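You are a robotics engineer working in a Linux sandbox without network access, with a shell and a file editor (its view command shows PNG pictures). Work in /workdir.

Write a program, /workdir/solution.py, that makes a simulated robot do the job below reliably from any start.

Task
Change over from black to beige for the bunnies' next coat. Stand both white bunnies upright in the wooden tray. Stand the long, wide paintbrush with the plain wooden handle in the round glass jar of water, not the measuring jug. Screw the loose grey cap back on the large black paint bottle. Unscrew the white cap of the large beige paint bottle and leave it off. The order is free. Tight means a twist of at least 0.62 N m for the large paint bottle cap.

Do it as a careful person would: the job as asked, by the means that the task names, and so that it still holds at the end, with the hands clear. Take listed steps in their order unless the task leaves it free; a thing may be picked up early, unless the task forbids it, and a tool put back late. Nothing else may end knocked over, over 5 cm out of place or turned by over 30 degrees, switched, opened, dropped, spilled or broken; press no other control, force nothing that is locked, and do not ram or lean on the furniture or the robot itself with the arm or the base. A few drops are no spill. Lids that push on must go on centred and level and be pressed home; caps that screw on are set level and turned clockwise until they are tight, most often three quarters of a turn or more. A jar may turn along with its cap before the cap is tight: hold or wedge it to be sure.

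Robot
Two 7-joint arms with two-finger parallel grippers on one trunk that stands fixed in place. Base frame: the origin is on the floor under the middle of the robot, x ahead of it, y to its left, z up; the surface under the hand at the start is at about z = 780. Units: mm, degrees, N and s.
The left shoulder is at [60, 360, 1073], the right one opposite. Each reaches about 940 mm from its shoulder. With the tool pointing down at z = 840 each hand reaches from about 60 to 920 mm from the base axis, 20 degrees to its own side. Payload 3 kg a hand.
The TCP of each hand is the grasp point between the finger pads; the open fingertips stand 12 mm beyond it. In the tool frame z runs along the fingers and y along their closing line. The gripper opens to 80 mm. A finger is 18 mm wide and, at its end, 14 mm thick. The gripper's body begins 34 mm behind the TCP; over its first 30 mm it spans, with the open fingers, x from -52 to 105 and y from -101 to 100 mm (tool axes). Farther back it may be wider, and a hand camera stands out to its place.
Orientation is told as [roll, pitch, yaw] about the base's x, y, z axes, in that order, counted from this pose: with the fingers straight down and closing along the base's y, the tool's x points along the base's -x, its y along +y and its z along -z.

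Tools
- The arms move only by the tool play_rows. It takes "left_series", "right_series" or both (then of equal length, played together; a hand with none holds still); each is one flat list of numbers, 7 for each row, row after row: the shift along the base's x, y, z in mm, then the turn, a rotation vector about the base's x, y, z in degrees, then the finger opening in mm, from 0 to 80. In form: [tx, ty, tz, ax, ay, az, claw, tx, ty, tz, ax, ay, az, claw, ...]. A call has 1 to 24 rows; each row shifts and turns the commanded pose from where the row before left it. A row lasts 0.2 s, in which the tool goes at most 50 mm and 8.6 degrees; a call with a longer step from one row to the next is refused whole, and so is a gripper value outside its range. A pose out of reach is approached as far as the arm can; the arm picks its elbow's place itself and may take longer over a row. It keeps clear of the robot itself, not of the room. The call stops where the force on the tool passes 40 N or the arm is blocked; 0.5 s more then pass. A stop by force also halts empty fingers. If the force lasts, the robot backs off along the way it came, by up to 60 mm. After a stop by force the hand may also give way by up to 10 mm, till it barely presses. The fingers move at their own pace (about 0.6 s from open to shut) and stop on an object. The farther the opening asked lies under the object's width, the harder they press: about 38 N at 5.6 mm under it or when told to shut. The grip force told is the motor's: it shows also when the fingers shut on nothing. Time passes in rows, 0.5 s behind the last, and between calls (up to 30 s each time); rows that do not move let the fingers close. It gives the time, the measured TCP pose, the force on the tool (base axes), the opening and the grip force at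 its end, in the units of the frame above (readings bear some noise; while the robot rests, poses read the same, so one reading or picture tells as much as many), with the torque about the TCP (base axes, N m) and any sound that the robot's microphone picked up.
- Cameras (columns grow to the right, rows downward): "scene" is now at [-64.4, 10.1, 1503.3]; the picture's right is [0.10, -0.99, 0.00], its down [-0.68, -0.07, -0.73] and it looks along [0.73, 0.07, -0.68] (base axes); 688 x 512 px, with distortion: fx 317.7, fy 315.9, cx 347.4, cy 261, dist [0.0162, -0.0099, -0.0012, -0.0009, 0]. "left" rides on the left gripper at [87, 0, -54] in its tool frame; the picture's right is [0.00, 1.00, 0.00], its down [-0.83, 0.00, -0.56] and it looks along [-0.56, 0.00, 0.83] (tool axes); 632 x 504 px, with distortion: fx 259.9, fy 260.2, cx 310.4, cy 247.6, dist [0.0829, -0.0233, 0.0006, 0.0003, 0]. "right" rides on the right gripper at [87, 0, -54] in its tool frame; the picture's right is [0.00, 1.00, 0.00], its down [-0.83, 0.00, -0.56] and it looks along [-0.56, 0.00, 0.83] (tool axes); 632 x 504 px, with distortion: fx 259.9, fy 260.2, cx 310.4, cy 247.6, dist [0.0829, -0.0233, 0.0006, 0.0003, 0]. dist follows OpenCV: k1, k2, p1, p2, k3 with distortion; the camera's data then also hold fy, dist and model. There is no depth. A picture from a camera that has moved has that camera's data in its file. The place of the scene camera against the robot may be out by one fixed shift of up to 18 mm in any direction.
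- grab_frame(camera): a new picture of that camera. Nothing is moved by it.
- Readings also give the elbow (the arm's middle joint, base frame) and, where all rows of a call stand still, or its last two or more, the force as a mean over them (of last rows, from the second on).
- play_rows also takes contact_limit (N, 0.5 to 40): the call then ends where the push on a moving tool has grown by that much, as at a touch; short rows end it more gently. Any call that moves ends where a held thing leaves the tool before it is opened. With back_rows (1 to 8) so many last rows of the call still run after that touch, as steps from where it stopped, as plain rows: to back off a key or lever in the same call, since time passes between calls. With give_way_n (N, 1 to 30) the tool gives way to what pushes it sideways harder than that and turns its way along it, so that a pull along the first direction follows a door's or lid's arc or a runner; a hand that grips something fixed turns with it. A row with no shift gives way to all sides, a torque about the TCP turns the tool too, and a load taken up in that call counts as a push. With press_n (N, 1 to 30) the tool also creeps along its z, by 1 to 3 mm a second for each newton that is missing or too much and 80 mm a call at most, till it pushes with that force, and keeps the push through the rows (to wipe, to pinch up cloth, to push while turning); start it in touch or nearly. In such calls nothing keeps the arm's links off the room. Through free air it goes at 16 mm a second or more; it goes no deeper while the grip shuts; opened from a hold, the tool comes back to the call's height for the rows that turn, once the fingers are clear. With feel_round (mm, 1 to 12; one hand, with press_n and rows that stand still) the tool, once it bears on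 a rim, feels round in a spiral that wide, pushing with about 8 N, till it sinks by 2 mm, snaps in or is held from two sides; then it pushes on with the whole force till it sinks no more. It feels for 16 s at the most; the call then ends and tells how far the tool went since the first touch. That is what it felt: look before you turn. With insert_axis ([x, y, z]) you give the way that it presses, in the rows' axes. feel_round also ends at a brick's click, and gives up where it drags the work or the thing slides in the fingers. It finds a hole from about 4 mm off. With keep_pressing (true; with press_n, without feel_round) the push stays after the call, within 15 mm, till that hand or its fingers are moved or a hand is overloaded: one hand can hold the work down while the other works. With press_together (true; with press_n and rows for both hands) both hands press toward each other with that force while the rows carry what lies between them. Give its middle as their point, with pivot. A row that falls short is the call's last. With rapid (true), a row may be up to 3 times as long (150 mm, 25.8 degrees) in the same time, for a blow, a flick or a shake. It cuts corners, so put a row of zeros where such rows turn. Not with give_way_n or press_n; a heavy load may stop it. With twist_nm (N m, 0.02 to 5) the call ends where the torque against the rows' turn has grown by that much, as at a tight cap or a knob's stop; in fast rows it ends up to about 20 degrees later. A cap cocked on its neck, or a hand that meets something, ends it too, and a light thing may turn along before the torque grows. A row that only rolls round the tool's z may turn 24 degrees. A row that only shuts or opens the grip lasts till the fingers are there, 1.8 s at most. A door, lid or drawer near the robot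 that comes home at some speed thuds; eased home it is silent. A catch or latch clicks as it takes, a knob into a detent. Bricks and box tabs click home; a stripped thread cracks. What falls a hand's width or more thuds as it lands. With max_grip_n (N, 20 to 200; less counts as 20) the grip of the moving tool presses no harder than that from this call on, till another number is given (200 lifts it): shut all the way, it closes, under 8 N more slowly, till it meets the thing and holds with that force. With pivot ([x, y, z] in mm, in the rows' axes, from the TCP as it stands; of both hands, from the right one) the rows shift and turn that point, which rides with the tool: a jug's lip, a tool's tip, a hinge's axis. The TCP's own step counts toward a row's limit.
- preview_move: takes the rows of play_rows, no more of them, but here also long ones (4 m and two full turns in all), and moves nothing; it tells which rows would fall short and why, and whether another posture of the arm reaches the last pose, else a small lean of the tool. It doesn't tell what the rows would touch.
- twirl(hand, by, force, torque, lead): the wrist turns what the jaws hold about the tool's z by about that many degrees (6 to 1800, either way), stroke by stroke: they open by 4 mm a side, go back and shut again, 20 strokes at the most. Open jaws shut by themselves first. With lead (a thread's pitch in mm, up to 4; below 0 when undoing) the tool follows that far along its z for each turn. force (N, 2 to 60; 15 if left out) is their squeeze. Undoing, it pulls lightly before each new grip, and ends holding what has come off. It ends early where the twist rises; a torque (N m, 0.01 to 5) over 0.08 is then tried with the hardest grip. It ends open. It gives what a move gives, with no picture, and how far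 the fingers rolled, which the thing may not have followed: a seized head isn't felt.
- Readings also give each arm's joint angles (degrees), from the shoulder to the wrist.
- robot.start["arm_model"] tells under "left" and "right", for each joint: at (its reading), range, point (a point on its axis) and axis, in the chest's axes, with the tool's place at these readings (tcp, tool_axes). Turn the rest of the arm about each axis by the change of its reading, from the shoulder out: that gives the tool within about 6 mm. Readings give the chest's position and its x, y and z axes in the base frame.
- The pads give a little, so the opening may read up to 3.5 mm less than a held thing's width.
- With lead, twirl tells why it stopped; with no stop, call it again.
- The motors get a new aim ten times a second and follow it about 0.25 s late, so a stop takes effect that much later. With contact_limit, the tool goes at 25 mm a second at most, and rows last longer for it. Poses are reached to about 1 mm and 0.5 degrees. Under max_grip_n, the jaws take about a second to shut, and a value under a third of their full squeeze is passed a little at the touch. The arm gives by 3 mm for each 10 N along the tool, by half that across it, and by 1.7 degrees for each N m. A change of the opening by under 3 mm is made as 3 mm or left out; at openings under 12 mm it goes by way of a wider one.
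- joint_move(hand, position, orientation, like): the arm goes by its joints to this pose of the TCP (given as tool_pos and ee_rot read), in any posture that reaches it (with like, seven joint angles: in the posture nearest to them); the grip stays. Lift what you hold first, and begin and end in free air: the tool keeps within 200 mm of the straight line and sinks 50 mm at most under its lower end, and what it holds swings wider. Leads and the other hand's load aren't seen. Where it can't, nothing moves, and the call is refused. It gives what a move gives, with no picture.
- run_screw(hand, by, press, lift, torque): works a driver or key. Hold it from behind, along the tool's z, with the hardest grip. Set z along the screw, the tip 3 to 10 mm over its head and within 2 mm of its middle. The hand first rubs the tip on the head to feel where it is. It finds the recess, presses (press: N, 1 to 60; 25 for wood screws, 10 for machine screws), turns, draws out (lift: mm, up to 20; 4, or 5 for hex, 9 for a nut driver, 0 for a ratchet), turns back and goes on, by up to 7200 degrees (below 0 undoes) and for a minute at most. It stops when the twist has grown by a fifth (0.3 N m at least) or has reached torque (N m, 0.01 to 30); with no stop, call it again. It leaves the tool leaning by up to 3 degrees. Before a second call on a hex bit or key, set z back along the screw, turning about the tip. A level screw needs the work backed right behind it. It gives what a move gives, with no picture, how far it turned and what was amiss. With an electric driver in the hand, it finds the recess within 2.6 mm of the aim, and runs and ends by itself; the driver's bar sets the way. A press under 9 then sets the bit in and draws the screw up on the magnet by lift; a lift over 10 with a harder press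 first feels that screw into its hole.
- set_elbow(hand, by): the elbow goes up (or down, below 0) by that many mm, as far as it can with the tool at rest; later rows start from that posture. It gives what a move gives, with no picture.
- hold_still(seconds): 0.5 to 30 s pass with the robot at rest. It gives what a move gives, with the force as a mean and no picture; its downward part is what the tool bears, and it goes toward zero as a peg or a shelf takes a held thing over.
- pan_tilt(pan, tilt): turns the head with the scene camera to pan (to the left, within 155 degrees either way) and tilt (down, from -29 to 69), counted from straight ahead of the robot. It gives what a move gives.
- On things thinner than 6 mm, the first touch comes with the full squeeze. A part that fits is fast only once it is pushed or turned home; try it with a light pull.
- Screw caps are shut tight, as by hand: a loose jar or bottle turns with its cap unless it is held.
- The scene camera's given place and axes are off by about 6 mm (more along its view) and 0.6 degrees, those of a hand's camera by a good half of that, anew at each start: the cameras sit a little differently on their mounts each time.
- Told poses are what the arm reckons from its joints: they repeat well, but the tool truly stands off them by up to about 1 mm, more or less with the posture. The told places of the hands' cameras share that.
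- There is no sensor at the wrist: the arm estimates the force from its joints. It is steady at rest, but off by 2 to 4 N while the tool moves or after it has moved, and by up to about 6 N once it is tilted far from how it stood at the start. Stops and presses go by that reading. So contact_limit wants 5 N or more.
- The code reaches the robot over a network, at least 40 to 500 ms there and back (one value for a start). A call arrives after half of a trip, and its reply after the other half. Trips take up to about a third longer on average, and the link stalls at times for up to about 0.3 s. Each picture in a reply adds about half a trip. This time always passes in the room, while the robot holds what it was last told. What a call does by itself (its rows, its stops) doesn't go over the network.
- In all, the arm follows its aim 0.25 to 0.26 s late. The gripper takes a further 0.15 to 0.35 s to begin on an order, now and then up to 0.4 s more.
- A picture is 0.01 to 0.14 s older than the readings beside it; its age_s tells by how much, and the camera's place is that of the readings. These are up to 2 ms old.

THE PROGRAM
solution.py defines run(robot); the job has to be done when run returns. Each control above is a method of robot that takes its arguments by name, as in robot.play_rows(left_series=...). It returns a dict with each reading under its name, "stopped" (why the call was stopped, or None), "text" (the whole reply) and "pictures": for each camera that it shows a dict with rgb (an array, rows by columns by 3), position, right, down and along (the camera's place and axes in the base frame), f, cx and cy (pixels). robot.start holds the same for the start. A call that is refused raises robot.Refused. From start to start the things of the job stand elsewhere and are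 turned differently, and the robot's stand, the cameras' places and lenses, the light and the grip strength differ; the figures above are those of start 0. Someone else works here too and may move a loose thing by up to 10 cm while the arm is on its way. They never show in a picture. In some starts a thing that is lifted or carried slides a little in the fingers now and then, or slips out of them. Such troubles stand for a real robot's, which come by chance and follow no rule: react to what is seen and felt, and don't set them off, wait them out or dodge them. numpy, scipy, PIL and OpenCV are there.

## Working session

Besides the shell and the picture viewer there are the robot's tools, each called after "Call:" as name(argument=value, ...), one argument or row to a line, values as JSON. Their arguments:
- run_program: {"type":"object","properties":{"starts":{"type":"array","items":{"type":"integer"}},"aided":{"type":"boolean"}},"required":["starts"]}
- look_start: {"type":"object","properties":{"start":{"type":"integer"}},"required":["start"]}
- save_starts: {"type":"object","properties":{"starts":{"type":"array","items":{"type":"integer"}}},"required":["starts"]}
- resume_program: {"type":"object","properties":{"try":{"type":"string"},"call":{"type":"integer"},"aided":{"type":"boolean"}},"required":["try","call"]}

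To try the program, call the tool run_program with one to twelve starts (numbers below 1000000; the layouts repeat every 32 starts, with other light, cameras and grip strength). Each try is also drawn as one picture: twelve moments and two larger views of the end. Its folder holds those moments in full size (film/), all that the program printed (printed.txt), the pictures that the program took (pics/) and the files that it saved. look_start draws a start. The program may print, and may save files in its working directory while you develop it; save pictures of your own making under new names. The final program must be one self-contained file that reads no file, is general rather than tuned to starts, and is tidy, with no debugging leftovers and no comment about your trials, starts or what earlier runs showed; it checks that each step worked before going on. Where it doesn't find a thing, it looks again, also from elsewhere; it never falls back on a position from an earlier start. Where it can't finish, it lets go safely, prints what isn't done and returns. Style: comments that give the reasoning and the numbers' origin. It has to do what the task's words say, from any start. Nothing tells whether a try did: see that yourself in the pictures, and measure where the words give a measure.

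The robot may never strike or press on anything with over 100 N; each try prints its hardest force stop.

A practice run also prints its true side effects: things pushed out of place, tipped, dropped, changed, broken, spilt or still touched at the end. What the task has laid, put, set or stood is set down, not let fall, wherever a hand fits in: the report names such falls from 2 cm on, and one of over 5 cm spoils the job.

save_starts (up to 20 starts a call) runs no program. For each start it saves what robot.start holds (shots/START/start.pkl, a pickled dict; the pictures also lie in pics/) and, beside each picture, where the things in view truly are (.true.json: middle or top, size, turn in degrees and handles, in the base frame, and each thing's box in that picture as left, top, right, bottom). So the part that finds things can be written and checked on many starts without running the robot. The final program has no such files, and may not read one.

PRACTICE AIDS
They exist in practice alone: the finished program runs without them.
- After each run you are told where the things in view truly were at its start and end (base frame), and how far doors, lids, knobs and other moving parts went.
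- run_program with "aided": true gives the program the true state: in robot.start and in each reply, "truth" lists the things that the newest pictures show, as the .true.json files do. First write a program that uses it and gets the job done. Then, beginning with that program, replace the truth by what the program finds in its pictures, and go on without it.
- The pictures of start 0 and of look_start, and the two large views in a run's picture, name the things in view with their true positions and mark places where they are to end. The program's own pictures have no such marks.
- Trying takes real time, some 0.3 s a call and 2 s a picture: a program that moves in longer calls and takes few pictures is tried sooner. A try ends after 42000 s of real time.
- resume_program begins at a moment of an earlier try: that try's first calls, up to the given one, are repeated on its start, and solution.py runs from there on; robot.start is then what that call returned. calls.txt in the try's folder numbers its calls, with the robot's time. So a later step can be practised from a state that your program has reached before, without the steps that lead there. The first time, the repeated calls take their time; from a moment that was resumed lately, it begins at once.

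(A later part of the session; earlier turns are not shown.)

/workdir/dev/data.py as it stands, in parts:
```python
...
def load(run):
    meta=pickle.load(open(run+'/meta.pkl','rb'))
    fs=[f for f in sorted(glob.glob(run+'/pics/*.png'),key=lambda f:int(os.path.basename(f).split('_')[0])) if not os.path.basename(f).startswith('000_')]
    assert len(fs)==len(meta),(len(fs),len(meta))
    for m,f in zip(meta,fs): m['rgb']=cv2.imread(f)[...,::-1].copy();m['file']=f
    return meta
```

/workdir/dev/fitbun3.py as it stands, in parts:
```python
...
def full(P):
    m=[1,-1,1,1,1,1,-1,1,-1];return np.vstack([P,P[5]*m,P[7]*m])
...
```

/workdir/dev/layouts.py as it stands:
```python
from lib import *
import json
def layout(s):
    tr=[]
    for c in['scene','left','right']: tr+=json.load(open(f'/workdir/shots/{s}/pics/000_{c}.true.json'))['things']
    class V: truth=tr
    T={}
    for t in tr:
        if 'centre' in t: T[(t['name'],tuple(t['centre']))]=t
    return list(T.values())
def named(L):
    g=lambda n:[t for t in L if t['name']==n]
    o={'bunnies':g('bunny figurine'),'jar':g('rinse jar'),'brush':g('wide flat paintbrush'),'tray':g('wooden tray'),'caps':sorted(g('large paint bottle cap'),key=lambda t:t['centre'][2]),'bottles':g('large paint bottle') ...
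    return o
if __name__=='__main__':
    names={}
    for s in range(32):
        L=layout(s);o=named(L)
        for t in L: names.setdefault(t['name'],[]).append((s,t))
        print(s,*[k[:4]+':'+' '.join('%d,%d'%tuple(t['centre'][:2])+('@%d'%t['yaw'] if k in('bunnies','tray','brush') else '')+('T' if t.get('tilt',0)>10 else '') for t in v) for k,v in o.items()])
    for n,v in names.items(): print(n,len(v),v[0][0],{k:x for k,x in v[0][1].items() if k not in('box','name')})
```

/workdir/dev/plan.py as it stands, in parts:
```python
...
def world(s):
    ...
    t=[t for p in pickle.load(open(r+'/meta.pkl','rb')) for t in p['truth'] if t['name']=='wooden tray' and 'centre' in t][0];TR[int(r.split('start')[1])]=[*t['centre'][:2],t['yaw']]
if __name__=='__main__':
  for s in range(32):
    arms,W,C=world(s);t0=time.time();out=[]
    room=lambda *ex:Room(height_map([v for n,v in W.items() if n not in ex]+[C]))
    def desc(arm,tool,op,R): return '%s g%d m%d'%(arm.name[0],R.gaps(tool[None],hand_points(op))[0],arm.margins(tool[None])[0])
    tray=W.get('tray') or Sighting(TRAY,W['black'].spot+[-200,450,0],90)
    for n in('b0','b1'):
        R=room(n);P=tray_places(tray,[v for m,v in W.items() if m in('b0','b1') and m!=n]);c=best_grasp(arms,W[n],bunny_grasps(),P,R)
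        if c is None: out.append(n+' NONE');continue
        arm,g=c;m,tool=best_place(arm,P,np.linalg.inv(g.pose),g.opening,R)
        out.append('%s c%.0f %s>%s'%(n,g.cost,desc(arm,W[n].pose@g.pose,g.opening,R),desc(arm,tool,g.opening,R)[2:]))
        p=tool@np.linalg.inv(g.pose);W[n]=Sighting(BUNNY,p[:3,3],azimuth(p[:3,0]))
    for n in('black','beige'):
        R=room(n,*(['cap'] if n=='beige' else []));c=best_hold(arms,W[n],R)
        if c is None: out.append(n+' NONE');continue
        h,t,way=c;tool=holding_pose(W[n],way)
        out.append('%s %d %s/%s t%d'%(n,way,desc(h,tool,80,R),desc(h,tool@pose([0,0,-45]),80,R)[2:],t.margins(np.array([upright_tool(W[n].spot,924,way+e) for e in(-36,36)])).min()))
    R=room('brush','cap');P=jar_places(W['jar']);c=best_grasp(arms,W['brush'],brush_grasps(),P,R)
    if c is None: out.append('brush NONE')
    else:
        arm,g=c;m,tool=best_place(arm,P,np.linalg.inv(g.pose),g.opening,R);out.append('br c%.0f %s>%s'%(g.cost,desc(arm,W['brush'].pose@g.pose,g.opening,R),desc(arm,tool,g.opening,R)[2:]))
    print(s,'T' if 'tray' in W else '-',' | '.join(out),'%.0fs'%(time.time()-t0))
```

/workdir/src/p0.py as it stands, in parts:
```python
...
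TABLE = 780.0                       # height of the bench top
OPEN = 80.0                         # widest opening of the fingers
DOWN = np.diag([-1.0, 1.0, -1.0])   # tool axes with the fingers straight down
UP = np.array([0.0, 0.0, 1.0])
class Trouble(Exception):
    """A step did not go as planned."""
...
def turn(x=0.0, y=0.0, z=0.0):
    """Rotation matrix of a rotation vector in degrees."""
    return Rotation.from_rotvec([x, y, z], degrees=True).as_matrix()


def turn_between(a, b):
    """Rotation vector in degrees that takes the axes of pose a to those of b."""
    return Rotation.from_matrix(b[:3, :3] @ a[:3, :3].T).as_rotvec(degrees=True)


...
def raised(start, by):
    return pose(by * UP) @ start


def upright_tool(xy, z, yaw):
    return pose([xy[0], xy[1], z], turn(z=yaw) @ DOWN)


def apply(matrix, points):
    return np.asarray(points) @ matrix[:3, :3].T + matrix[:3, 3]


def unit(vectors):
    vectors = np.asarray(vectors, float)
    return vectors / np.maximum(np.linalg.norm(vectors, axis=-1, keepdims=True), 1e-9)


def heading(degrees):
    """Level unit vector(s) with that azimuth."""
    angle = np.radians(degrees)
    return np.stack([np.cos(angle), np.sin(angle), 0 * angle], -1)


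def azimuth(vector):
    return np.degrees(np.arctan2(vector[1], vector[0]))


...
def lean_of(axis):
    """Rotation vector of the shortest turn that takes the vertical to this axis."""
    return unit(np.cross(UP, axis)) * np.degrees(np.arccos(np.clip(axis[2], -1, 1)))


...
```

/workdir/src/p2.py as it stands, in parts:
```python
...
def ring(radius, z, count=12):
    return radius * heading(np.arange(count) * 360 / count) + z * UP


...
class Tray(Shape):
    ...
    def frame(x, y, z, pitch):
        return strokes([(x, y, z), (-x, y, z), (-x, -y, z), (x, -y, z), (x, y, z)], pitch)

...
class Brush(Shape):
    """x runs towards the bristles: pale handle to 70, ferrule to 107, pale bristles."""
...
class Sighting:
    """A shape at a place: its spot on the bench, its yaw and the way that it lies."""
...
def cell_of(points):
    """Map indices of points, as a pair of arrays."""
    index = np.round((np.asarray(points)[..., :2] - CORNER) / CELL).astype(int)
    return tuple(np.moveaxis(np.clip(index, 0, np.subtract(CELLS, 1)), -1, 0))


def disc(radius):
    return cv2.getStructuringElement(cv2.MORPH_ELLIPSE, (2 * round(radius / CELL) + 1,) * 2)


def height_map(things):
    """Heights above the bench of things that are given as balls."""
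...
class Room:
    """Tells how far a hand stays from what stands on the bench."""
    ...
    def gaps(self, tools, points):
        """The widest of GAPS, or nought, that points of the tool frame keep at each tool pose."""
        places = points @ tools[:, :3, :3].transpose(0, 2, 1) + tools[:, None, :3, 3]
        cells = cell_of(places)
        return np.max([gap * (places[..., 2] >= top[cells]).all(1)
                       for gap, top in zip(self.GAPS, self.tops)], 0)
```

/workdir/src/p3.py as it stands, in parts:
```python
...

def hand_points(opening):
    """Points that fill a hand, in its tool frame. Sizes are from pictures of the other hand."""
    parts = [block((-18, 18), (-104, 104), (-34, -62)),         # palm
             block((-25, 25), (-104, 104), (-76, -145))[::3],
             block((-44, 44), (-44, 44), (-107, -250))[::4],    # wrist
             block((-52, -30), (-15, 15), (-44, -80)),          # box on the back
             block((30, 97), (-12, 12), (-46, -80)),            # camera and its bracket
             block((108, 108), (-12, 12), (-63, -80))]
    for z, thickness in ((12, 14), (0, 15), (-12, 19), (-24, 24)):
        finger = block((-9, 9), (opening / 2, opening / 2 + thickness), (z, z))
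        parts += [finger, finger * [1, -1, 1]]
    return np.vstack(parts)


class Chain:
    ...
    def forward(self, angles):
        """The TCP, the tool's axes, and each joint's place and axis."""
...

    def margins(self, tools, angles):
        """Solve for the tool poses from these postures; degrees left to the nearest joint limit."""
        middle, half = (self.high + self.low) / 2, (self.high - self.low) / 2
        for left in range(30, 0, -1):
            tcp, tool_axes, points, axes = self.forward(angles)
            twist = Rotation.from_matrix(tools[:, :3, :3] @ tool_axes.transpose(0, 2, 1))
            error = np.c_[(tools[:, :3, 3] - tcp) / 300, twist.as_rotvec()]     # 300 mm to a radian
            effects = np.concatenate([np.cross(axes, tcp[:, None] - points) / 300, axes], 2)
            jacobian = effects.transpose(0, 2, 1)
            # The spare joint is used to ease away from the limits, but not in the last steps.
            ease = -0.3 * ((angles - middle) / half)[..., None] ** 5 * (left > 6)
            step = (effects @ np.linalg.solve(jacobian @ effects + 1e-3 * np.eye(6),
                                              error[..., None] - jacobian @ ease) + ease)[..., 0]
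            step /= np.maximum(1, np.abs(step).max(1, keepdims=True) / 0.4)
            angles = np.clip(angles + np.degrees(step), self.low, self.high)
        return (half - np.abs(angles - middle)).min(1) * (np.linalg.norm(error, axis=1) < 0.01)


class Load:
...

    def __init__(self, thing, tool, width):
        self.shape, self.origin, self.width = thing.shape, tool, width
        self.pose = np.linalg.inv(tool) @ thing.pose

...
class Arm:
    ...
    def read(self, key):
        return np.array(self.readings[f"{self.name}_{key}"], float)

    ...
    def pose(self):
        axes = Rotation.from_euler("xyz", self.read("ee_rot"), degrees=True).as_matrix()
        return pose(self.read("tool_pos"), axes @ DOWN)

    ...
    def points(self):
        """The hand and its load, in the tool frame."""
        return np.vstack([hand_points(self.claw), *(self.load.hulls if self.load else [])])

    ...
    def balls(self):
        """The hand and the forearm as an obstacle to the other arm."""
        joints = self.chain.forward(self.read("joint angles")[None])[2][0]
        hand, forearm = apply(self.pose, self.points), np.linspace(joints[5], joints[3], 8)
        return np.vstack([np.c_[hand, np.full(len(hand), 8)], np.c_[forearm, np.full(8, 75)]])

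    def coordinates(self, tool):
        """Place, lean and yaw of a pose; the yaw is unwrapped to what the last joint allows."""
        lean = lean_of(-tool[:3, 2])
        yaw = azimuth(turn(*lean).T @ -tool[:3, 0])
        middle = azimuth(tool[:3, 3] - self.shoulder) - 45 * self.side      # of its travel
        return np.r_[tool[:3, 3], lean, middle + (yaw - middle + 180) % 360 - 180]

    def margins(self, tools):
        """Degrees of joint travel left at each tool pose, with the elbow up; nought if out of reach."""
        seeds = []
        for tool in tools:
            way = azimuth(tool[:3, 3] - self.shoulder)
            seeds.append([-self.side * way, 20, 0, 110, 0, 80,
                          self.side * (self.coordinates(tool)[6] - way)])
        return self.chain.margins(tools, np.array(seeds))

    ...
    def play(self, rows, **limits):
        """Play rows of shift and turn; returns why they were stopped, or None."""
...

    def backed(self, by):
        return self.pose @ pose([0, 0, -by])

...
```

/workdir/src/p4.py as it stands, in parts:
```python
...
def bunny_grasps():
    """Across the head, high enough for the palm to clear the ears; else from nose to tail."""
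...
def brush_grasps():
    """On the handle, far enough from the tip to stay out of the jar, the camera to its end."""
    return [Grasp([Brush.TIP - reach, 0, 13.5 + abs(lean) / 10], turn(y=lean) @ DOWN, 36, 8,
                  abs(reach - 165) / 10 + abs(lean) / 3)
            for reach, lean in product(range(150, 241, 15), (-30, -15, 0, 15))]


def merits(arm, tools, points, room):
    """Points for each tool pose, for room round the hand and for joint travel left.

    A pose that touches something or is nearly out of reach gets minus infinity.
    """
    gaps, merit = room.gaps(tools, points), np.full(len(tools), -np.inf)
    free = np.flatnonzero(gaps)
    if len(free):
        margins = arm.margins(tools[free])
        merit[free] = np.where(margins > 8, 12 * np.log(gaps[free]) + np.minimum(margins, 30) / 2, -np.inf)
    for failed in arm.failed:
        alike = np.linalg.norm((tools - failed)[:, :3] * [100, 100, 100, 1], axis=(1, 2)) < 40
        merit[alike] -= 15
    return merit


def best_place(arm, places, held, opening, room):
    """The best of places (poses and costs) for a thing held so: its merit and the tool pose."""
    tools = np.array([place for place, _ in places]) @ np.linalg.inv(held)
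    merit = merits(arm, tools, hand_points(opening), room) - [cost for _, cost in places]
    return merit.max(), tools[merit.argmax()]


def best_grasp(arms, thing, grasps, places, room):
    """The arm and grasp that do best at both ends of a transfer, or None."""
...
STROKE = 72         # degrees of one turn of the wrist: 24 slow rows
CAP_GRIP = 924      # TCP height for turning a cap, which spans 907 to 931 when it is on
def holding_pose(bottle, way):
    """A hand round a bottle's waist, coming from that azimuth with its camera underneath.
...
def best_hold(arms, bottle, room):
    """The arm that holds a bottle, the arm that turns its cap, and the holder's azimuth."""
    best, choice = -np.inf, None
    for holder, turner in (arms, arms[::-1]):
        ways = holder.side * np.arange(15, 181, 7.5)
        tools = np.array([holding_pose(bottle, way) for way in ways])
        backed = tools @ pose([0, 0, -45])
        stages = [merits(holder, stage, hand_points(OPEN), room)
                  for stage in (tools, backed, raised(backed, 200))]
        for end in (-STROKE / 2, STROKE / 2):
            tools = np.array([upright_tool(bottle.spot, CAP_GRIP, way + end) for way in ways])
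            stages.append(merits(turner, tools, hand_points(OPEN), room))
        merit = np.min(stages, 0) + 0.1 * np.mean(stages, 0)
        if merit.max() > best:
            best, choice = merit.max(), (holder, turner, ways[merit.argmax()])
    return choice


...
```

```bash
cd /workdir && python - <<'EOF'
s=open('src/p3.py').read()
s=s.replace('''    def margins(self, tools, angles):
        """Solve for the tool poses from these postures; degrees left to the nearest joint limit."""''','''    def links(self, angles):
        """Points along the middle of the forearm and the wrist, for each posture."""
        tcp, _, joints, _ = self.forward(angles)
        return np.concatenate([np.linspace(joints[:, 3], joints[:, 5], 8, axis=1),
                               np.linspace(joints[:, 6], (joints[:, 6] + tcp) / 2, 2, axis=1)], 1)

    def solve(self, tools, angles):
        """Postures for the tool poses, and the degrees left to the nearest joint limit."""''')
s=s.replace('''        return (half - np.abs(angles - middle)).min(1) * (np.linalg.norm(error, axis=1) < 0.01)''','''        reached = np.linalg.norm(error, axis=1) < 0.01
        return angles, (half - np.abs(angles - middle)).min(1) * reached''')
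s=s.replace('''        joints = self.chain.forward(self.read("joint angles")[None])[2][0]
        hand, forearm = apply(self.pose, self.points), np.linspace(joints[5], joints[3], 8)
        return np.vstack([np.c_[hand, np.full(len(hand), 8)], np.c_[forearm, np.full(8, 75)]])''','''        hand, links = apply(self.pose, self.points), self.chain.links(self.read("joint angles")[None])[0]
        return [(*point, 8) for point in hand] + [(*point, 70) for point in links[:-1]]''')
s=s.replace('''    def margins(self, tools):
        """Degrees of joint travel left at each tool pose, with the elbow up; nought if out of reach."""''','''    def postures(self, tools):
        """Postures with the elbow up and their joint travel left, which is nought if out of reach."""''')
s=s.replace("return self.chain.margins(tools, np.array(seeds))","return self.chain.solve(tools, np.array(seeds))")
open('src/p3.py','w').write(s)
s=open('src/p4.py').read()
s=s.replace('''        margins = arm.margins(tools[free])
''','''        margins = arm.postures(tools[free])[1]
''')
s=s.replace('''        merit[alike] -= 15
    return merit
''','''        merit[alike] -= 15
    return merit - np.maximum(0, -arm.side * tools[:, 1, 3]) / 15      # each arm to its own side
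''')
s=s.replace('''        ways = holder.side * np.arange(15, 181, 7.5)
        tools = np.array([holding_pose(bottle, way) for way in ways])
        backed = tools @ pose([0, 0, -45])
        stages = [merits(holder, stage, hand_points(OPEN), room)
                  for stage in (tools, backed, raised(backed, 200))]
        for end in (-STROKE / 2, STROKE / 2):
            tools = np.array([upright_tool(bottle.spot, CAP_GRIP, way + end) for way in ways])
            stages.append(merits(turner, tools, hand_points(OPEN), room))
        merit = np.min(stages, 0) + 0.1 * np.mean(stages, 0)
''','''        ways = holder.side * np.arange(15, 181, 7.5)
        holding = np.array([holding_pose(bottle, way) for way in ways])
        backed = holding @ pose([0, 0, -45])
        stages = [merits(holder, tools, hand_points(OPEN), room)
                  for tools in (holding, backed, raised(backed, 200))]
        for end in (-STROKE / 2, STROKE / 2):
            turning = np.array([upright_tool(bottle.spot, CAP_GRIP, way + end) for way in ways])
            stages.append(merits(turner, turning, hand_points(OPEN), room))
        a, b = (arm.chain.links(arm.postures(tools)[0]) for arm, tools in ((holder, holding), (turner, turning)))
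        between = np.linalg.norm(a[:, :, None] - b[:, None], axis=3).min((1, 2))
        # Links are some 130 mm thick. Straight from the side is the easiest way in.
        merit = np.min(stages, 0) - np.abs(np.abs(ways) - 85) / 8 - np.maximum(0, 170 - between)
''')
s=s.replace('''            for reach, lean in product(range(150, 241, 15), (-30, -15, 0, 15))]''','''            for reach, lean in product(range(65, 246, 10), (-30, -15, 0, 15, 30))]''')
s=s.replace('''"""On the handle, far enough from the tip to stay out of the jar, the camera to its end."""''','''"""On the handle, best 165 mm from the tip and so well out of the jar, the camera to its end."""''')
s+='''

def spare_places(thing, bench, room):
    """Poses for a thing on bare bench near where it is now.

    A lying bunny has to turn by more than the hand can lean without touching the
    bench, so it may be set down up to 20 degrees short of upright; it rocks onto
    its base from 35. Failing that it is moved as it lies.
    """
    spots = np.c_[bench.spots(30), np.zeros(len(bench.spots(30)))] + TABLE * UP
    spots = spots[(bench.inset[cell_of(spots)] > 60) & (cv2.erode(bench.bare, disc(36))[cell_of(spots)] > 0)]
    spots = spots[room.gaps(np.array([pose(spot) for spot in spots]), ring(40, 2)) >= 18]
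    away = np.linalg.norm(spots - thing.spot, axis=1)
    ways = [(thing.shape.rests[thing.rest], 20 * (thing.rest > 0))]
    if thing.rest:
        down = thing.pose[2, :3] * [-1, -1, 0]
        ways += [(pose(axes=turn(*tilt * unit(np.cross(UP, down)))) @ pose(17 * np.sin(np.radians(tilt)) * UP), tilt / 2)
                 for tilt in (0, 7, 14, 20)]
    places = [(pose(spots[i], turn(z=yaw)) @ way, cost + away[i] / 25)
              for i in np.argsort(away)[:60:3] for yaw in range(0, 360, 30) for way, cost in ways]
    if thing.shape is BRUSH:
        clear = room.gaps(np.array([place for place, _ in places]), BRUSH.line) >= 18
        places = [entry for entry, good in zip(places, clear) if good]
    return places
'''
open('src/p4.py','w').write(s)
s=open('dev/plan.py').read()
s=s.replace("arm.margins(tool[None])[0]","arm.postures(tool[None])[1][0]").replace("t.margins(np.array([upright_tool(W[n].spot,924,way+e) for e in(-36,36)])).min()","t.postures(np.array([upright_tool(W[n].spot,924,way+e) for e in(-36,36)]))[1].min()")
s=s.replace("if __name__","""class FB(Bench):
    def __init__(s,k):
        top=np.zeros(CELLS,np.uint8);a=cell_of(k+[230,-700,0]);b=cell_of(k+[850,800,0]);top[a[0]:b[0],a[1]:b[1]]=1;s.bare=top;s.inset=cv2.distanceTransform(top,cv2.DIST_L2,5)*CELL
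if __name__""")
s=s.replace("        if c is None: out.append(n+' NONE');continue\n        arm,g=c;m,tool=best_place(arm,P,np.linalg.inv(g.pose),g.opening,R)\n","        if c is None: P=spare_places(W[n],FB(W['black'].spot-[577,-98,0]),R);c=best_grasp(arms,W[n],bunny_grasps(),P,R);out.append('relay')\n        if c is None: out.append(n+' NONE');continue\n        arm,g=c;m,tool=best_place(arm,P,np.linalg.inv(g.pose),g.opening,R)\n        if W[n].rest: print(arm.coordinates(W[n].pose@g.pose),arm.coordinates(tool),lean_of((tool@np.linalg.inv(g.pose))[:3,2]))\n")
open('dev/plan.py','w').write(s)
EOF
cd dev && python plan.py
```

```text
0 T b0 c9 l g24 m36>g24 m22 | b1 c5 l g24 m45>g24 m20 | black 82 l g24 m57/g24 m61 t53 | beige 67 l g24 m35/g24 m34 t32 | br c18 r g6 m36>g24 m19 2s
1 T b0 c2 l g24 m57>g24 m22 | b1 c2 l g24 m59>g18 m16 | black 82 l g24 m47/g24 m52 t59 | beige -67 r g24 m30/g24 m28 t25 | br c5 r g24 m41>g24 m27 1s
2 T b0 c0 l g24 m42>g24 m29 | b1 c0 l g24 m51>g24 m13 | black -82 r g24 m60/g24 m61 t58 | beige 82 l g24 m33/g24 m36 t57 | br c7 r g24 m32>g24 m40 1s
3 - b0 c7 l g24 m31>g24 m23 | b1 c2 l g24 m41>g24 m15 | black -82 r g24 m55/g24 m54 t65 | beige 82 l g24 m36/g24 m33 t47 | br c5 r g24 m30>g24 m41 2s
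4 T b0 c2 l g24 m62>g24 m34 | b1 c2 l g24 m53>g24 m24 | black 82 l g24 m40/g24 m43 t56 | beige 75 l g24 m52/g24 m47 t21 | br c8 r g24 m60>g24 m66 1s
5 T b0 c5 l g24 m31>g24 m21 | relay | b1 NONE | black 82 l g24 m60/g24 m61 t59 | beige 60 l g24 m27/g24 m26 t22 | br c5 r g24 m30>g24 m30 2s
6 T b0 c6 l g24 m56>g24 m27 | b1 c2 l g24 m41>g18 m30 | black 82 l g24 m48/g24 m51 t65 | beige -82 r g24 m46/g24 m43 t42 | br c18 r g6 m52>g24 m36 1s
7 T b0 c2 l g24 m47>g24 m26 | b1 c2 l g24 m51>g18 m25 | black -90 r g24 m56/g24 m61 t69 | beige 82 l g24 m42/g24 m41 t67 | br c5 r g24 m43>g24 m32 2s
8 - b0 c16 l g24 m46>g24 m26 | b1 c5 l g24 m51>g24 m23 | black 82 l g24 m51/g24 m55 t64 | beige -37 r g12 m34/g12 m39 t58 | br c5 r g18 m40>g24 m37 1s
9 T b0 c2 l g24 m57>g24 m22 | b1 c5 l g24 m30>g24 m32 | black 82 l g24 m48/g24 m51 t65 | beige 82 l g24 m41/g24 m36 t29 | br c5 r g24 m50>g24 m39 1s
10 T b0 c2 l g24 m38>g24 m15 | b1 c5 l g24 m37>g18 m23 | black 82 l g24 m47/g24 m52 t59 | beige -82 r g24 m52/g24 m47 t31 | br c5 r g24 m41>g24 m30 2s
11 - b0 c0 l g24 m33>g24 m30 | b1 c6 l g24 m53>g24 m46 | black -82 r g24 m43/g24 m46 t51 | beige 82 l g24 m51/g24 m48 t49 | br c6 r g24 m62>g24 m65 1s
12 - b0 c5 l g24 m54>g24 m25 | b1 c2 l g24 m54>g24 m14 | black 82 l g24 m52/g24 m58 t49 | beige -60 r g24 m30/g24 m30 t31 | br c4 r g12 m31>g24 m30 3s
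13 T b0 c2 l g24 m51>g24 m22 | b1 c2 l g24 m64>g18 m13 | black -82 r g18 m59/g24 m62 t63 | beige 82 l g24 m43/g24 m42 t69 | br c5 r g24 m40>g24 m26 2s
14 T b0 c5 l g24 m32>g24 m13 | b1 c0 l g24 m35>g24 m13 | black 82 l g24 m44/g24 m48 t68 | beige 82 l g24 m20/g24 m19 t50 | br c5 r g24 m50>g24 m36 2s
15 - b0 c4 l g24 m63>g24 m25 | b1 c0 l g24 m59>g24 m24 | black 82 l g24 m44/g24 m48 t68 | beige -90 r g18 m45/g24 m43 t68 | br c5 r g24 m50>g24 m58 1s
16 - b0 c0 l g18 m43>g24 m25 | b1 c9 l g24 m56>g24 m28 | black -90 r g24 m56/g24 m61 t69 | beige 82 l g18 m30/g12 m33 t54 | br c5 r g24 m42>g24 m30 1s
17 - b0 c6 r g24 m36>g24 m38 | b1 c0 l g24 m50>g24 m24 | black 82 l g24 m40/g24 m45 t70 | beige 82 l g24 m56/g24 m51 t36 | br c5 r g24 m51>g24 m35 1s
18 - b0 c0 l g24 m36>g24 m10 | b1 c2 l g24 m51>g24 m14 | black 82 l g24 m52/g24 m58 t49 | beige 60 l g24 m30/g24 m30 t29 | br c5 r g24 m31>g24 m33 2s
19 T b0 c2 l g24 m55>g24 m23 | b1 c2 l g24 m43>g18 m22 | black 82 l g24 m44/g24 m48 t68 | beige -82 r g24 m18/g24 m18 t55 | br c5 r g24 m50>g24 m34 2s
20 - b0 c0 l g24 m45>g24 m25 | b1 c0 l g24 m56>g24 m24 | black 82 l g24 m44/g24 m48 t68 | beige -82 r g24 m20/g24 m20 t63 | br c5 r g24 m50>g24 m56 1s
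21 T b0 c2 l g24 m46>g24 m29 | b1 c9 l g24 m39>g18 m32 | black -90 r g24 m59/g24 m62 t68 | beige 90 l g24 m44/g24 m40 t57 | br c5 r g24 m41>g24 m41 1s
22 T b0 c2 l g18 m61>g24 m25 | b1 c2 l g24 m48>g18 m29 | black -90 r g24 m49/g24 m54 t65 | beige -82 r g24 m58/g24 m53 t32 | br c18 r g9 m50>g24 m40 1s
23 - b0 c5 l g24 m32>g24 m27 | b1 c5 l g24 m49>g24 m25 | black 82 l g24 m57/g24 m61 t53 | beige 75 l g24 m37/g24 m34 t23 | br c5 r g24 m30>g24 m26 2s
24 T b0 c0 l g24 m59>g24 m31 | b1 c2 l g24 m47>g18 m29 | black 82 l g24 m36/g24 m40 t60 | beige 82 l g24 m48/g24 m43 t33 | br c5 r g24 m61>g24 m39 1s
25 - b0 c2 l g18 m53>g24 m26 | b1 c0 l g24 m36>g24 m23 | black 82 l g24 m40/g24 m45 t70 | beige 82 l g24 m48/g24 m44 t40 | br c18 r g6 m57>g24 m36 1s
26 - b0 c2 l g24 m60>g24 m21 | b1 c8 l g24 m56>g24 m29 | black -82 r g24 m60/g24 m58 t65 | beige -60 r g24 m12/g24 m13 t41 | br c5 r g24 m31>g24 m30 2s
27 T b0 c2 l g24 m50>g24 m34 | b1 c0 l g24 m49>g24 m20 | black 82 l g24 m36/g24 m40 t60 | beige 82 l g24 m56/g24 m53 t53 | br c5 r g24 m61>g24 m65 1s
28 - b0 c5 l g24 m45>g24 m24 | b1 c2 l g24 m36>g24 m14 | black 82 l g24 m60/g24 m61 t59 | beige -75 r g24 m38/g24 m33 t17 | br c5 r g24 m30>g24 m29 2s
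29 - b0 c5 l g24 m31>g24 m27 | b1 c5 l g24 m44>g24 m21 | black 82 l g24 m57/g24 m61 t53 | beige -67 r g24 m17/g24 m17 t40 | br c5 r g24 m30>g24 m25 2s
30 T b0 c4 l g12 m54>g24 m31 | b1 c5 l g24 m37>g18 m32 | black -90 r g24 m53/g24 m57 t61 | beige 82 l g24 m53/g24 m53 t62 | br c6 r g24 m50>g24 m60 1s
31 T b0 c0 l g24 m48>g24 m23 | b1 c2 l g24 m30>g24 m15 | black 82 l g24 m51/g24 m54 t60 | beige -82 r g24 m41/g24 m38 t40 | br c0 r g3 m54>g24 m68 1s
```

```bash
cd /workdir/dev && cat > t.py <<'EOF'
from plan import *
arms,W,C=world(5)
for rest in (1,2,3):
    b=Sighting(BUNNY,W['b1'].spot,W['b1'].yaw,rest);print('rest',rest,'heights of head, middle',apply(b.pose,[[-12,0,29],[1,0,22],[1,0,29]])[:,2]-780,'axes z',b.pose[2,:3])
    R=Room(height_map([v for n,v in W.items() if n!='b1']+[C]))
    G=bunny_grasps();ok=[]
    for g in G:
        t=b.pose@g.pose;low=apply(t,hand_points(g.opening))[:,2].min()-780
        if low>-4: ok.append((g.opening,round(g.cost),round(np.linalg.norm(lean_of(-t[:3,2]))),round(low,1),round(np.linalg.norm(lean_of(-g.pose[:3,2]))),round(apply(g.pose,hand_points(g.opening))[:,2].min())))
    print(len(ok),[tuple(map(float,o)) for o in ok[:24]])
EOF
python t.py
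```

```text
rest 1 heights of head, middle [15.4  15.57 14.09] axes z [-0.1  -0.97 -0.21]
0 []
rest 2 heights of head, middle [14.51 15.04 13.21] axes z [-0.1   0.96 -0.26]
0 []
rest 3 heights of head, middle [14.97 25.16 27.33] axes z [0.95 0.   0.31]
11 [(56.0, 14.0, 26.0, -1.3, 47.0, 7.0), (56.0, 8.0, 27.0, 0.2, 45.0, 14.0), (56.0, 14.0, 26.0, -1.3, 47.0, 7.0), (56.0, 10.0, 55.0, -3.1, 21.0, 5.0), (56.0, 12.0, 41.0, -0.0, 33.0, 5.0), (56.0, 14.0, 26.0, -1.3, 47.0, -10.0), (56.0, 5.0, 42.0, 0.0, 30.0, 14.0), (56.0, 8.0, 27.0, 0.2, 45.0, -7.0), (56.0, 10.0, 55.0, -3.1, 21.0, 5.0), (56.0, 12.0, 41.0, -0.0, 33.0, 5.0), (56.0, 14.0, 26.0, -1.3, 47.0, -10.0)]
```

```bash
cd /workdir && grep -A1 -E "^(turn|more|touch)" runs/006_start0/printed.txt | cut -c1-200 | sed -n '1,2p;22,52p'; python - <<'EOF'
s=open('src/p3.py').read()
s=s.replace('''def hand_points(opening):
    """Points that fill a hand, in its tool frame. Sizes are from pictures of the other hand."""''','''def hand_points(opening):
    """Points that fill a hand, in its tool frame. Sizes are from pictures of the other hand."""''')
s=s.replace("[(*point, 70) for point in links[:-1]]","[(*point, 60) for point in links[:-1]]")
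s=s.replace('''    def __init__(self, thing, tool, width):
        self.shape, self.origin, self.width = thing.shape, tool, width
''','''    def __init__(self, thing, tool, width, opening):
        self.shape, self.origin, self.width, self.opening = thing.shape, tool, width, opening
''')
s=s.replace('''    def backed(self, by):''','''    def twist(self, degrees, rows, **limits):
        """Turn about the vertical; returns how far it went and why it was stopped, or None."""
        before = self.pose
        stopped = self.play([[0, 0, 0, 0, 0, degrees / rows]] * rows, **limits)
        return turn_between(before, self.pose)[2], stopped

    def backed(self, by):''')
s=s.replace('''        return np.vstack([hand_points(self.claw), *(self.load.hulls if self.load else [])])''','''        return np.vstack([hand_points(self.read("opening")), *(self.load.hulls if self.load else [])])''')
open('src/p3.py','w').write(s)
EOF
cat > src/p4.py <<'EOF'


# ------------------------------------------------------------------- planning

HOVER = 55          # a hand comes in and leaves along its fingers for this far
STROKE = 72         # degrees of one turn of the wrist: 24 slow rows
CAP_GRIP = 924      # TCP height for turning a cap, which spans 907 to 931 when it is on
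BACK = pose([0, 0, -HOVER])


class Grasp:
    """A tool pose in a thing's own frame.

    The fingers come in at the given opening and should then shut to about the width.
    The cost is in the points that merits() gives.
    """

    def __init__(self, tool, opening, width, cost):
        self.pose, self.opening, self.width, self.cost = tool, opening, width, cost


def bunny_grasps(bunny):
    """Upright: across the head, with the palm just over the ears, or else from nose to tail.

    Lying: round the body, along the axis that it has to be turned about.
    """
    grasps = []
    for facing in (DOWN, turn(z=180) @ DOWN):
        if bunny.rest:
            rest = BUNNY.rests[bunny.rest]
            axis = np.abs(rest[2, :2]).argmin()
            middle, yaw = apply(rest, [2, 0, 21]), azimuth(rest[:, axis]) + 90
            for lean in range(-60, 61, 5):
                tool = pose([*middle[:2], max(middle[2], 18)], turn(z=yaw) @ turn(y=lean) @ facing)
                grasps.append(Grasp(np.linalg.inv(rest) @ tool, OPEN, (54, 34)[axis], 0))
            continue
        for twist, lean, roll in product((-24, -12, 0, 12, 24), range(-30, 31, 15), (-15, 0, 15)):
            tool = pose([-12, 0, 29], turn(z=twist) @ turn(y=lean) @ turn(x=roll) @ facing)
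            grasps.append(Grasp(tool, 56, 26, abs(twist) / 6 + abs(lean) / 6 + abs(roll) / 3))
        for lean in range(-30, 31, 15):
            tool = pose([1, 0, 28], turn(z=90) @ turn(y=lean) @ facing)
            grasps.append(Grasp(tool, OPEN, 54, 18 + abs(lean) / 6))
    return grasps


def cap_grasps():
    """Round the wall, with the fingertips 4 mm above the lower rim."""
    return [Grasp(pose([0, 0, 16 + abs(lean) / 15], turn(z=yaw) @ turn(y=lean) @ DOWN), 72, 51, abs(lean) / 2)
            for yaw, lean in product(range(0, 360, 12), range(-30, 31, 15))]


def brush_grasps():
    """On the handle, best 165 mm from the tip and so well out of the jar, the camera to its end."""
    return [Grasp(pose([Brush.TIP - reach, 0, 13.5 + abs(lean) / 10], turn(y=lean) @ DOWN), 36, 9,
                  abs(reach - 165) / 10 + abs(lean) / 3)
            for reach, lean in product(range(65, 246, 10), range(-30, 31, 15))]


def holding_pose(bottle, way):
    """A hand round a bottle's waist, coming from that azimuth with its camera underneath.

    At this height and 20 degrees of dip the camera clears the bench and the palm
    clears the other hand's fingers by about 10 mm each. The TCP stays 5 mm short
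    of the axis to keep the palm off the bottle.
    """
    return pose(bottle.spot + 5 * heading(way) + 93 * UP, turn(z=way) @ turn(y=70) @ DOWN)


def tray_places(tray, others):
    """Upright poses on the tray's floor, best off its middle so that two bunnies fit."""
    places = []
    for along, across in product((-90, -60, -30, 30, 60, 90), (-16, 0, 16)):
        spot = apply(tray.pose, [along, across, Tray.FLOOR])
        if all(np.linalg.norm((spot - other.spot)[:2]) > 75 for other in others):
            cost = abs(abs(along) - 60) / 10 + abs(across) / 4
            places += [(pose(spot, turn(z=yaw)), cost) for yaw in range(0, 360, 30)]
    return places


def jar_places(jar):
    """Poses of the brush in the jar, its tip at the foot of the wall.

    It comes to rest on the far lip 34 degrees from the vertical; a little steeper
    keeps it off the lip until it is let go.
    """
    from_tip = pose([-Brush.TIP, 0, -Brush.AXIS])
    return [(pose(jar.spot, turn(z=way)) @ pose([26, 0, 8], turn(y=slope)) @ from_tip, (66 - slope) / 2)
            for way, slope in product(range(0, 360, 10), (60, 66))]


def spare_places(thing, bench, room):
    """Poses for a thing on bare bench, the nearer to where it is now the better.

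    A lying bunny has to turn by more than the hand can lean without touching the
    bench, so it may be set down up to 20 degrees short of upright: it rocks onto
    its base from 35. Failing that it is moved as it lies.
    """
    spots = np.insert(bench.spots(25), 2, TABLE, axis=1)
    bare = (bench.inset > 60) & (cv2.erode(bench.bare, disc(36)) > 0)
    spots = spots[bare[cell_of(spots)] & (room.gaps(np.array([pose(at) for at in spots]), ring(40, 2)) > 12)]
    ways = [(thing.shape.rests[thing.rest], 30 if thing.rest else 0)]
    if thing.rest:
        hinge = unit(np.cross(thing.pose[2, :3], UP))
        ways += [(pose(17 * np.sin(np.radians(tilt)) * UP, turn(*tilt * hinge)), tilt / 2)
                 for tilt in (5, 10, 15, 20)]
    away = np.linalg.norm(spots - thing.spot, axis=1)
    places = [(pose(spots[i], turn(z=yaw)) @ way, cost + away[i] / 20)
              for i in np.argsort(away)[:60:3] for yaw in range(0, 360, 30) for way, cost in ways]
    clear = room.gaps(np.array([place for place, _ in places]), thing.shape.balls[:, :3] * [1, 1, 0] + 9 * UP)
    return [entry for entry, gap in zip(places, clear) if gap > 12 or thing.shape is not BRUSH]


def merits(arm, tools, opening, room):
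    """Points for each tool pose: for room round the hand on its way in, and for joint travel left.

    A pose that touches something or is nearly out of reach gets minus infinity;
    one with all the room that counts gets nought.
    """
    hand = hand_points(opening)
    gaps, merit = room.gaps(tools, np.vstack([hand, apply(BACK, hand)])), np.full(len(tools), -np.inf)
    free = np.flatnonzero(gaps)
    if len(free):
        margins = arm.postures(tools[free])[1]
        points = 12 * np.log(gaps[free] / Room.GAPS[-1]) + np.minimum(margins - 30, 0) / 2
        merit[free] = np.where(margins > 8, points, -np.inf)
    for failed in arm.failed:
        merit -= 15 * (np.linalg.norm((tools - failed)[:, :3] * [150, 150, 1, 1], axis=(1, 2)) < 70)
    return merit - np.maximum(0, -arm.side * tools[:, 1, 3]) / 15      # each arm to its own side


def best_place(arm, places, held, opening, room):
    """The best of places (poses and costs) for a thing held so: its merit and the tool pose."""
    tools = np.array([place for place, _ in places]) @ np.linalg.inv(held)
    merit = merits(arm, tools, opening, room) - [cost for _, cost in places]
    return merit.max(), tools[merit.argmax()]


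def best_grasp(arms, thing, grasps, places, room):
    """The merit, arm and grasp that do best at both ends of a transfer."""
    ranked, best = [], (-np.inf, None, None)
    for arm, opening in product(arms, {grasp.opening for grasp in grasps}):
        alike = [grasp for grasp in grasps if grasp.opening == opening]
        found = merits(arm, thing.pose @ np.array([grasp.pose for grasp in alike]), opening, room)
        ranked += [(merit - grasp.cost, arm, grasp) for merit, grasp in zip(found, alike)]
    for merit, arm, grasp in sorted(ranked, key=lambda entry: -entry[0])[:80]:
        if not places or merit <= best[0] + 2:
            break
        merit += best_place(arm, places, np.linalg.inv(grasp.pose), grasp.opening, room)[0]
        if merit > best[0]:
            best = merit, arm, grasp
    return best


def best_hold(arms, bottle, cap, room):
    """The arm that holds a bottle, the arm that turns its cap, and the holder's azimuth.

    If the cap lies on the bench, the turner has to fetch it past the holder.
    """
    best, choice = -np.inf, None
    for holder, turner in (arms, arms[::-1]):
        ways = holder.side * np.arange(15, 181, 7.5)
        holding = np.array([holding_pose(bottle, way) for way in ways])
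        turning = [np.array([upright_tool(bottle.spot, CAP_GRIP, way + end) for way in ways])
                   for end in (-STROKE / 2, STROKE / 2)]
        merit = np.min([merits(holder, tools, OPEN, room) for tools in (holding, raised(holding @ BACK, 150))]
                       + [merits(turner, tools, OPEN, room) for tools in turning], 0)
        merit -= np.abs(np.abs(ways) - 85) / 8      # straight from the side is the easiest way in
        links = holder.chain.links(holder.postures(holding)[0])
        if cap:
            turning.append(upright_tool(cap.spot, 800, azimuth(cap.spot - turner.shoulder))[None])
            near = [np.linalg.norm((apply(tool, hand_points(OPEN)) - cap.spot)[:, :2], axis=1).min()
                    for tool in holding]
            merit -= np.maximum(0, np.subtract(150, near)) / 3
        for tools in turning:
            others = turner.chain.links(turner.postures(tools)[0])
            between = np.linalg.norm(links[:, :, None] - others[:, None], axis=3).min((1, 2))
            merit -= np.maximum(0, 170 - between) / 2       # links are some 120 mm thick
        if merit.max() > best:
            best, choice = merit.max(), (holder, turner, ways[merit.argmax()])
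    if choice is None:
        raise Trouble("there is no room to hold the bottle")
    return choice
EOF
python - <<'EOF'
s=open('/workdir/dev/plan.py').read()
i=s.index("if __name__")
s=s[:i]+'''if __name__=='__main__':
  for s in (map(int,sys.argv[1:]) if sys.argv[1:] else range(32)):
    arms,W,C=world(s);t0=time.time();out=[];B=FB(W['black'].spot-[577,-98,0])
    room=lambda *ex:Room(height_map([v for n,v in W.items() if n not in ex]+[C]))
    def desc(arm,tool,op,R): return '%s g%d m%d'%(arm.name[0],R.gaps(tool[None],hand_points(op))[0],arm.postures(tool[None])[1][0])
    tray=W.get('tray') or Sighting(TRAY,W['black'].spot+[-200,450,0],90)
    for n in('b0','b1'):
        R=room(n);P=spare_places(W[n],B,R) if W[n].rest else tray_places(tray,[v for m,v in W.items() if m in('b0','b1') and m!=n])
        m,arm,g=best_grasp(arms,W[n],bunny_grasps(W[n]),P,R)
        if arm is None: out.append(n+' NONE');continue
        _,tool=best_place(arm,P,np.linalg.inv(g.pose),g.opening,R)
        p=tool@np.linalg.inv(g.pose)
        if W[n].rest: print(arm.coordinates(W[n].pose@g.pose),arm.coordinates(tool),lean_of(p[:3,2]),p[:3,3])
        out.append('%s %.0f %s'%(n,m,arm.name[0]))
        W[n]=Sighting(BUNNY,p[:3,3],azimuth(p[:3,0]))
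    for n in('black','beige'):
        R=room(n,*(['cap'] if n=='beige' else []));h,t,way=best_hold(arms,W[n],W['cap'] if n=='black' else None,R);tool=holding_pose(W[n],way)
        out.append('%s %d %s'%(n,way,desc(h,tool,80,R)))
    R=room('brush','cap');P=jar_places(W['jar']);m,arm,g=best_grasp(arms,W['brush'],brush_grasps(),P,R)
    out.append('br %.0f reach %d'%(m,130-g.pose[0,3]))
    if m<-25: out.append('relay %.0f'%best_grasp(arms,W['brush'],brush_grasps(),spare_places(W['brush'],B,R),R)[0])
    print(s,'T' if 'tray' in W else '-',' | '.join(out),'%.0fs'%(time.time()-t0))
'''
open('/workdir/dev/plan.py','w').write(s)
EOF
cd dev && python plan.py
```

```text
touch 28.0 [576.5, -98.4, 926.3] [0.0, 0.0, 155.0] F [-0.3, -1.8, -0.8] T [-0.01, -0.02, -0.05] 51.1 38.2 ["stopped in row 9 (right hand): the force on the tool changed by as much as was asked; the co
    [([577.0, -99.0, 923.0], -45.0, 3), ([380.0, -10.0, 919.0], -90.0, 0)]
        L [0.29, 0.0, -0.34] [0.2, -70.2, -70.4]
--
turn 67.6 [576.8, -98.0, 917.8] [-0.1, 0.1, 124.8] F [-3.4, -0.6, 8.5] T [-0.13, 0.35, -0.07] 50.9 38.2 []
        L [0.53, -0.07, -0.3] [-0.3, -70.1, -69.9]
turn 69.9 [576.6, -98.0, 917.6] [-0.1, 0.1, 94.7] F [-2.5, 0.1, 7.5] T [-0.1, 0.26, -0.06] 50.9 38.7 []
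        L [0.46, 0.03, -0.42] [0.5, -70.2, -70.8]
turn 73.0 [577.0, -98.0, 917.3] [-0.1, 0.1, 65.6] F [0.5, -1.2, 5.5] T [0.1, 0.33, 0.36] 50.9 37.9 []
        L [0.33, -0.16, -0.94] [0.9, -70.3, -72.0]
--
turn 80.6 [577.3, -99.0, 918.3] [-0.1, 0.1, 140.0] F [-0.4, 0.6, -0.5] T [-0.28, 0.01, -0.52] 50.7 37.9 ['stopped in row 4 (right hand): the torque grew by the amount asked; the commanded pose is now 
        L [0.49, 0.05, 0.09] [0.4, -70.4, -71.7]
--
more 82.4 [577.3, -98.8, 918.3] [-0.1, 0.0, 138.9] F [-1.0, -0.7, -1.1] T [-0.1, 0.06, 0.2] 50.7 37.8 []
        L [0.42, 0.03, -0.44] [0.3, -70.4, -72.5]
more 83.9 [577.1, -98.8, 918.2] [0.0, 0.0, 137.9] F [-2.1, 0.0, -0.5] T [-0.05, -0.07, 0.59] 50.7 37.7 []
        L [0.54, 0.09, -0.9] [0.1, -70.4, -73.2]
more 85.4 [576.8, -98.8, 918.2] [0.0, 0.0, 136.5] F [-1.0, -0.8, -0.7] T [-0.12, 0.05, 0.96] 50.7 38.3 []
        L [0.43, 0.01, -1.21] [0.1, -70.4, -73.8]
more 86.9 [577.0, -98.7, 918.2] [0.1, 0.0, 134.6] F [-1.0, -2.0, -1.4] T [0.1, -0.04, 1.06] 50.7 37.8 []
        L [0.34, 0.08, -1.39] [-0.1, -70.4, -73.7]
more 88.4 [576.9, -98.7, 918.2] [0.0, 0.0, 132.7] F [0.2, -1.5, -1.5] T [-0.06, 0.09, 0.94] 50.7 38.3 []
        L [0.34, 0.05, -1.39] [0.0, -70.4, -73.9]
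more 89.9 [577.1, -98.7, 918.2] [0.0, 0.0, 130.7] F [-0.4, -2.5, -2.1] T [-0.05, 0.07, 1.03] 50.7 37.9 []
        L [0.38, 0.07, -1.36] [-0.1, -70.4, -73.7]
more 91.4 [576.9, -98.6, 918.1] [0.1, 0.0, 128.4] F [0.1, -0.1, -2.9] T [-0.04, 0.15, 0.9] 50.7 37.7 []
        L [0.45, 0.12, -1.3] [0.1, -70.4, -73.7]
more 92.9 [576.5, -98.3, 918.5] [-0.1, 0.0, 126.4] F [-1.8, 1.9, -1.7] T [-0.04, 0.21, 1.03] 50.7 37.5 []
        L [0.53, 0.03, -1.34] [0.6, -70.3, -74.4]
--
touch 151.8 [360.8, 249.0, 812.5] [0.0, 0.0, -90.0] F [-0.9, -0.7, -1.0] T [-0.02, -0.03, 0.19] 25.7 38.2 ["stopped in row 15 (left hand): the force on the tool changed by as much as was asked; the co
    [([360.0, 262.0, 815.0], 89.0, 1), ([650.0, 68.0, 810.0], 91.0, 0)]
0 T b0 -13 l | b1 -14 l | black 75 l g24 m55 | beige 67 l g24 m35 | br -36 reach 245 | relay -34 6s
1 T b0 -6 l | b1 -10 l | black 75 l g24 m45 | beige -67 r g24 m30 | br -5 reach 215 4s
2 T b0 -0 l | b1 -8 l | black 75 l g24 m61 | beige 82 l g24 m33 | br -7 reach 235 2s
3 - b0 -10 l | b1 -9 l | black 75 l g24 m55 | beige 82 l g24 m36 | br -5 reach 215 6s
4 T b0 -2 l | b1 -5 l | black 75 l g24 m36 | beige 75 l g24 m52 | br -8 reach 245 1s
[670.05 131.03 798.   -29.3   40.52   0.    35.87] [ 671.91  127.32  804.75    2.79   37.07   -0.   -186.37] [ -1.54 -14.92   0.  ] [675.  125.  784.4]
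5 T b0 -9 l | b1 -8 l | black 75 l g24 m58 | beige 60 l g24 m27 | br -5 reach 215 11s
6 T b0 -8 l | b1 -6 l | black 75 l g24 m45 | beige -82 r g24 m46 | br -35 reach 245 | relay -32 2s
7 T b0 -4 l | b1 -8 l | black 67 l g18 m54 | beige 82 l g24 m42 | br -5 reach 215 2s
8 - b0 -23 l | b1 -8 l | black 75 l g24 m49 | beige -45 r g9 m30 | br -8 reach 215 2s
9 T b0 -6 l | b1 -5 l | black 75 l g24 m45 | beige 82 l g24 m41 | br -5 reach 215 2s
10 T b0 -10 l | b1 -12 l | black 75 l g24 m45 | beige -82 r g24 m52 | br -5 reach 215 10s
11 - b0 0 l | b1 -6 l | black 75 l g24 m39 | beige 82 l g24 m51 | br -6 reach 225 1s
12 - b0 -10 l | b1 -8 l | black 75 l g24 m51 | beige -60 r g24 m30 | br -12 reach 205 5s
13 T b0 -6 l | b1 -14 l | black 67 l g24 m49 | beige 82 l g24 m43 | br -5 reach 215 3s
14 T b0 -16 l | b1 -8 l | black 75 l g24 m41 | beige 82 l g24 m20 | br -5 reach 215 4s
15 - b0 -6 l | b1 -3 l | black 75 l g24 m41 | beige -90 r g18 m45 | br -5 reach 215 2s
16 - b0 -6 l | b1 -10 l | black 75 l g24 m57 | beige 82 l g18 m30 | br -5 reach 215 1s
17 - b0 -22 r | b1 -3 l | black 75 l g24 m37 | beige 82 l g24 m56 | br -5 reach 215 2s
18 - b0 -7 l | b1 -8 l | black 75 l g24 m51 | beige 60 l g24 m30 | br -5 reach 215 7s
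19 T b0 -6 l | b1 -10 l | black 75 l g24 m41 | beige -82 r g24 m18 | br -5 reach 215 3s
20 - b0 -2 l | b1 -3 l | black 75 l g24 m41 | beige -82 r g24 m20 | br -5 reach 215 1s
21 T b0 -3 l | b1 -12 l | black 67 l g24 m52 | beige 90 l g24 m44 | br -5 reach 215 1s
22 T b0 -8 l | b1 -6 l | black 75 l g24 m50 | beige -82 r g24 m58 | br -30 reach 245 | relay -33 2s
23 - b0 -6 l | b1 -9 l | black 75 l g24 m55 | beige 75 l g24 m37 | br -5 reach 215 4s
24 T b0 0 l | b1 -6 l | black 75 l g24 m31 | beige 82 l g24 m48 | br -5 reach 215 2s
25 - b0 -7 l | b1 -3 l | black 75 l g24 m37 | beige 82 l g24 m48 | br -35 reach 245 | relay -32 1s
26 - b0 -7 l | b1 -10 l | black 75 l g24 m61 | beige -52 r g24 m16 | br -5 reach 215 3s
27 T b0 -2 l | b1 -5 l | black 75 l g24 m31 | beige 82 l g24 m56 | br -5 reach 215 2s
28 - b0 -8 l | b1 -9 l | black 75 l g24 m58 | beige -75 r g24 m38 | br -5 reach 215 5s
29 - b0 -6 l | b1 -7 l | black 75 l g24 m55 | beige -60 r g24 m21 | br -5 reach 215 4s
30 T b0 -13 l | b1 -8 l | black 60 l g24 m39 | beige 82 l g24 m53 | br -6 reach 225 2s
31 T b0 -3 l | b1 -10 l | black 75 l g24 m48 | beige -82 r g24 m41 | br -25 reach 165 3s
```

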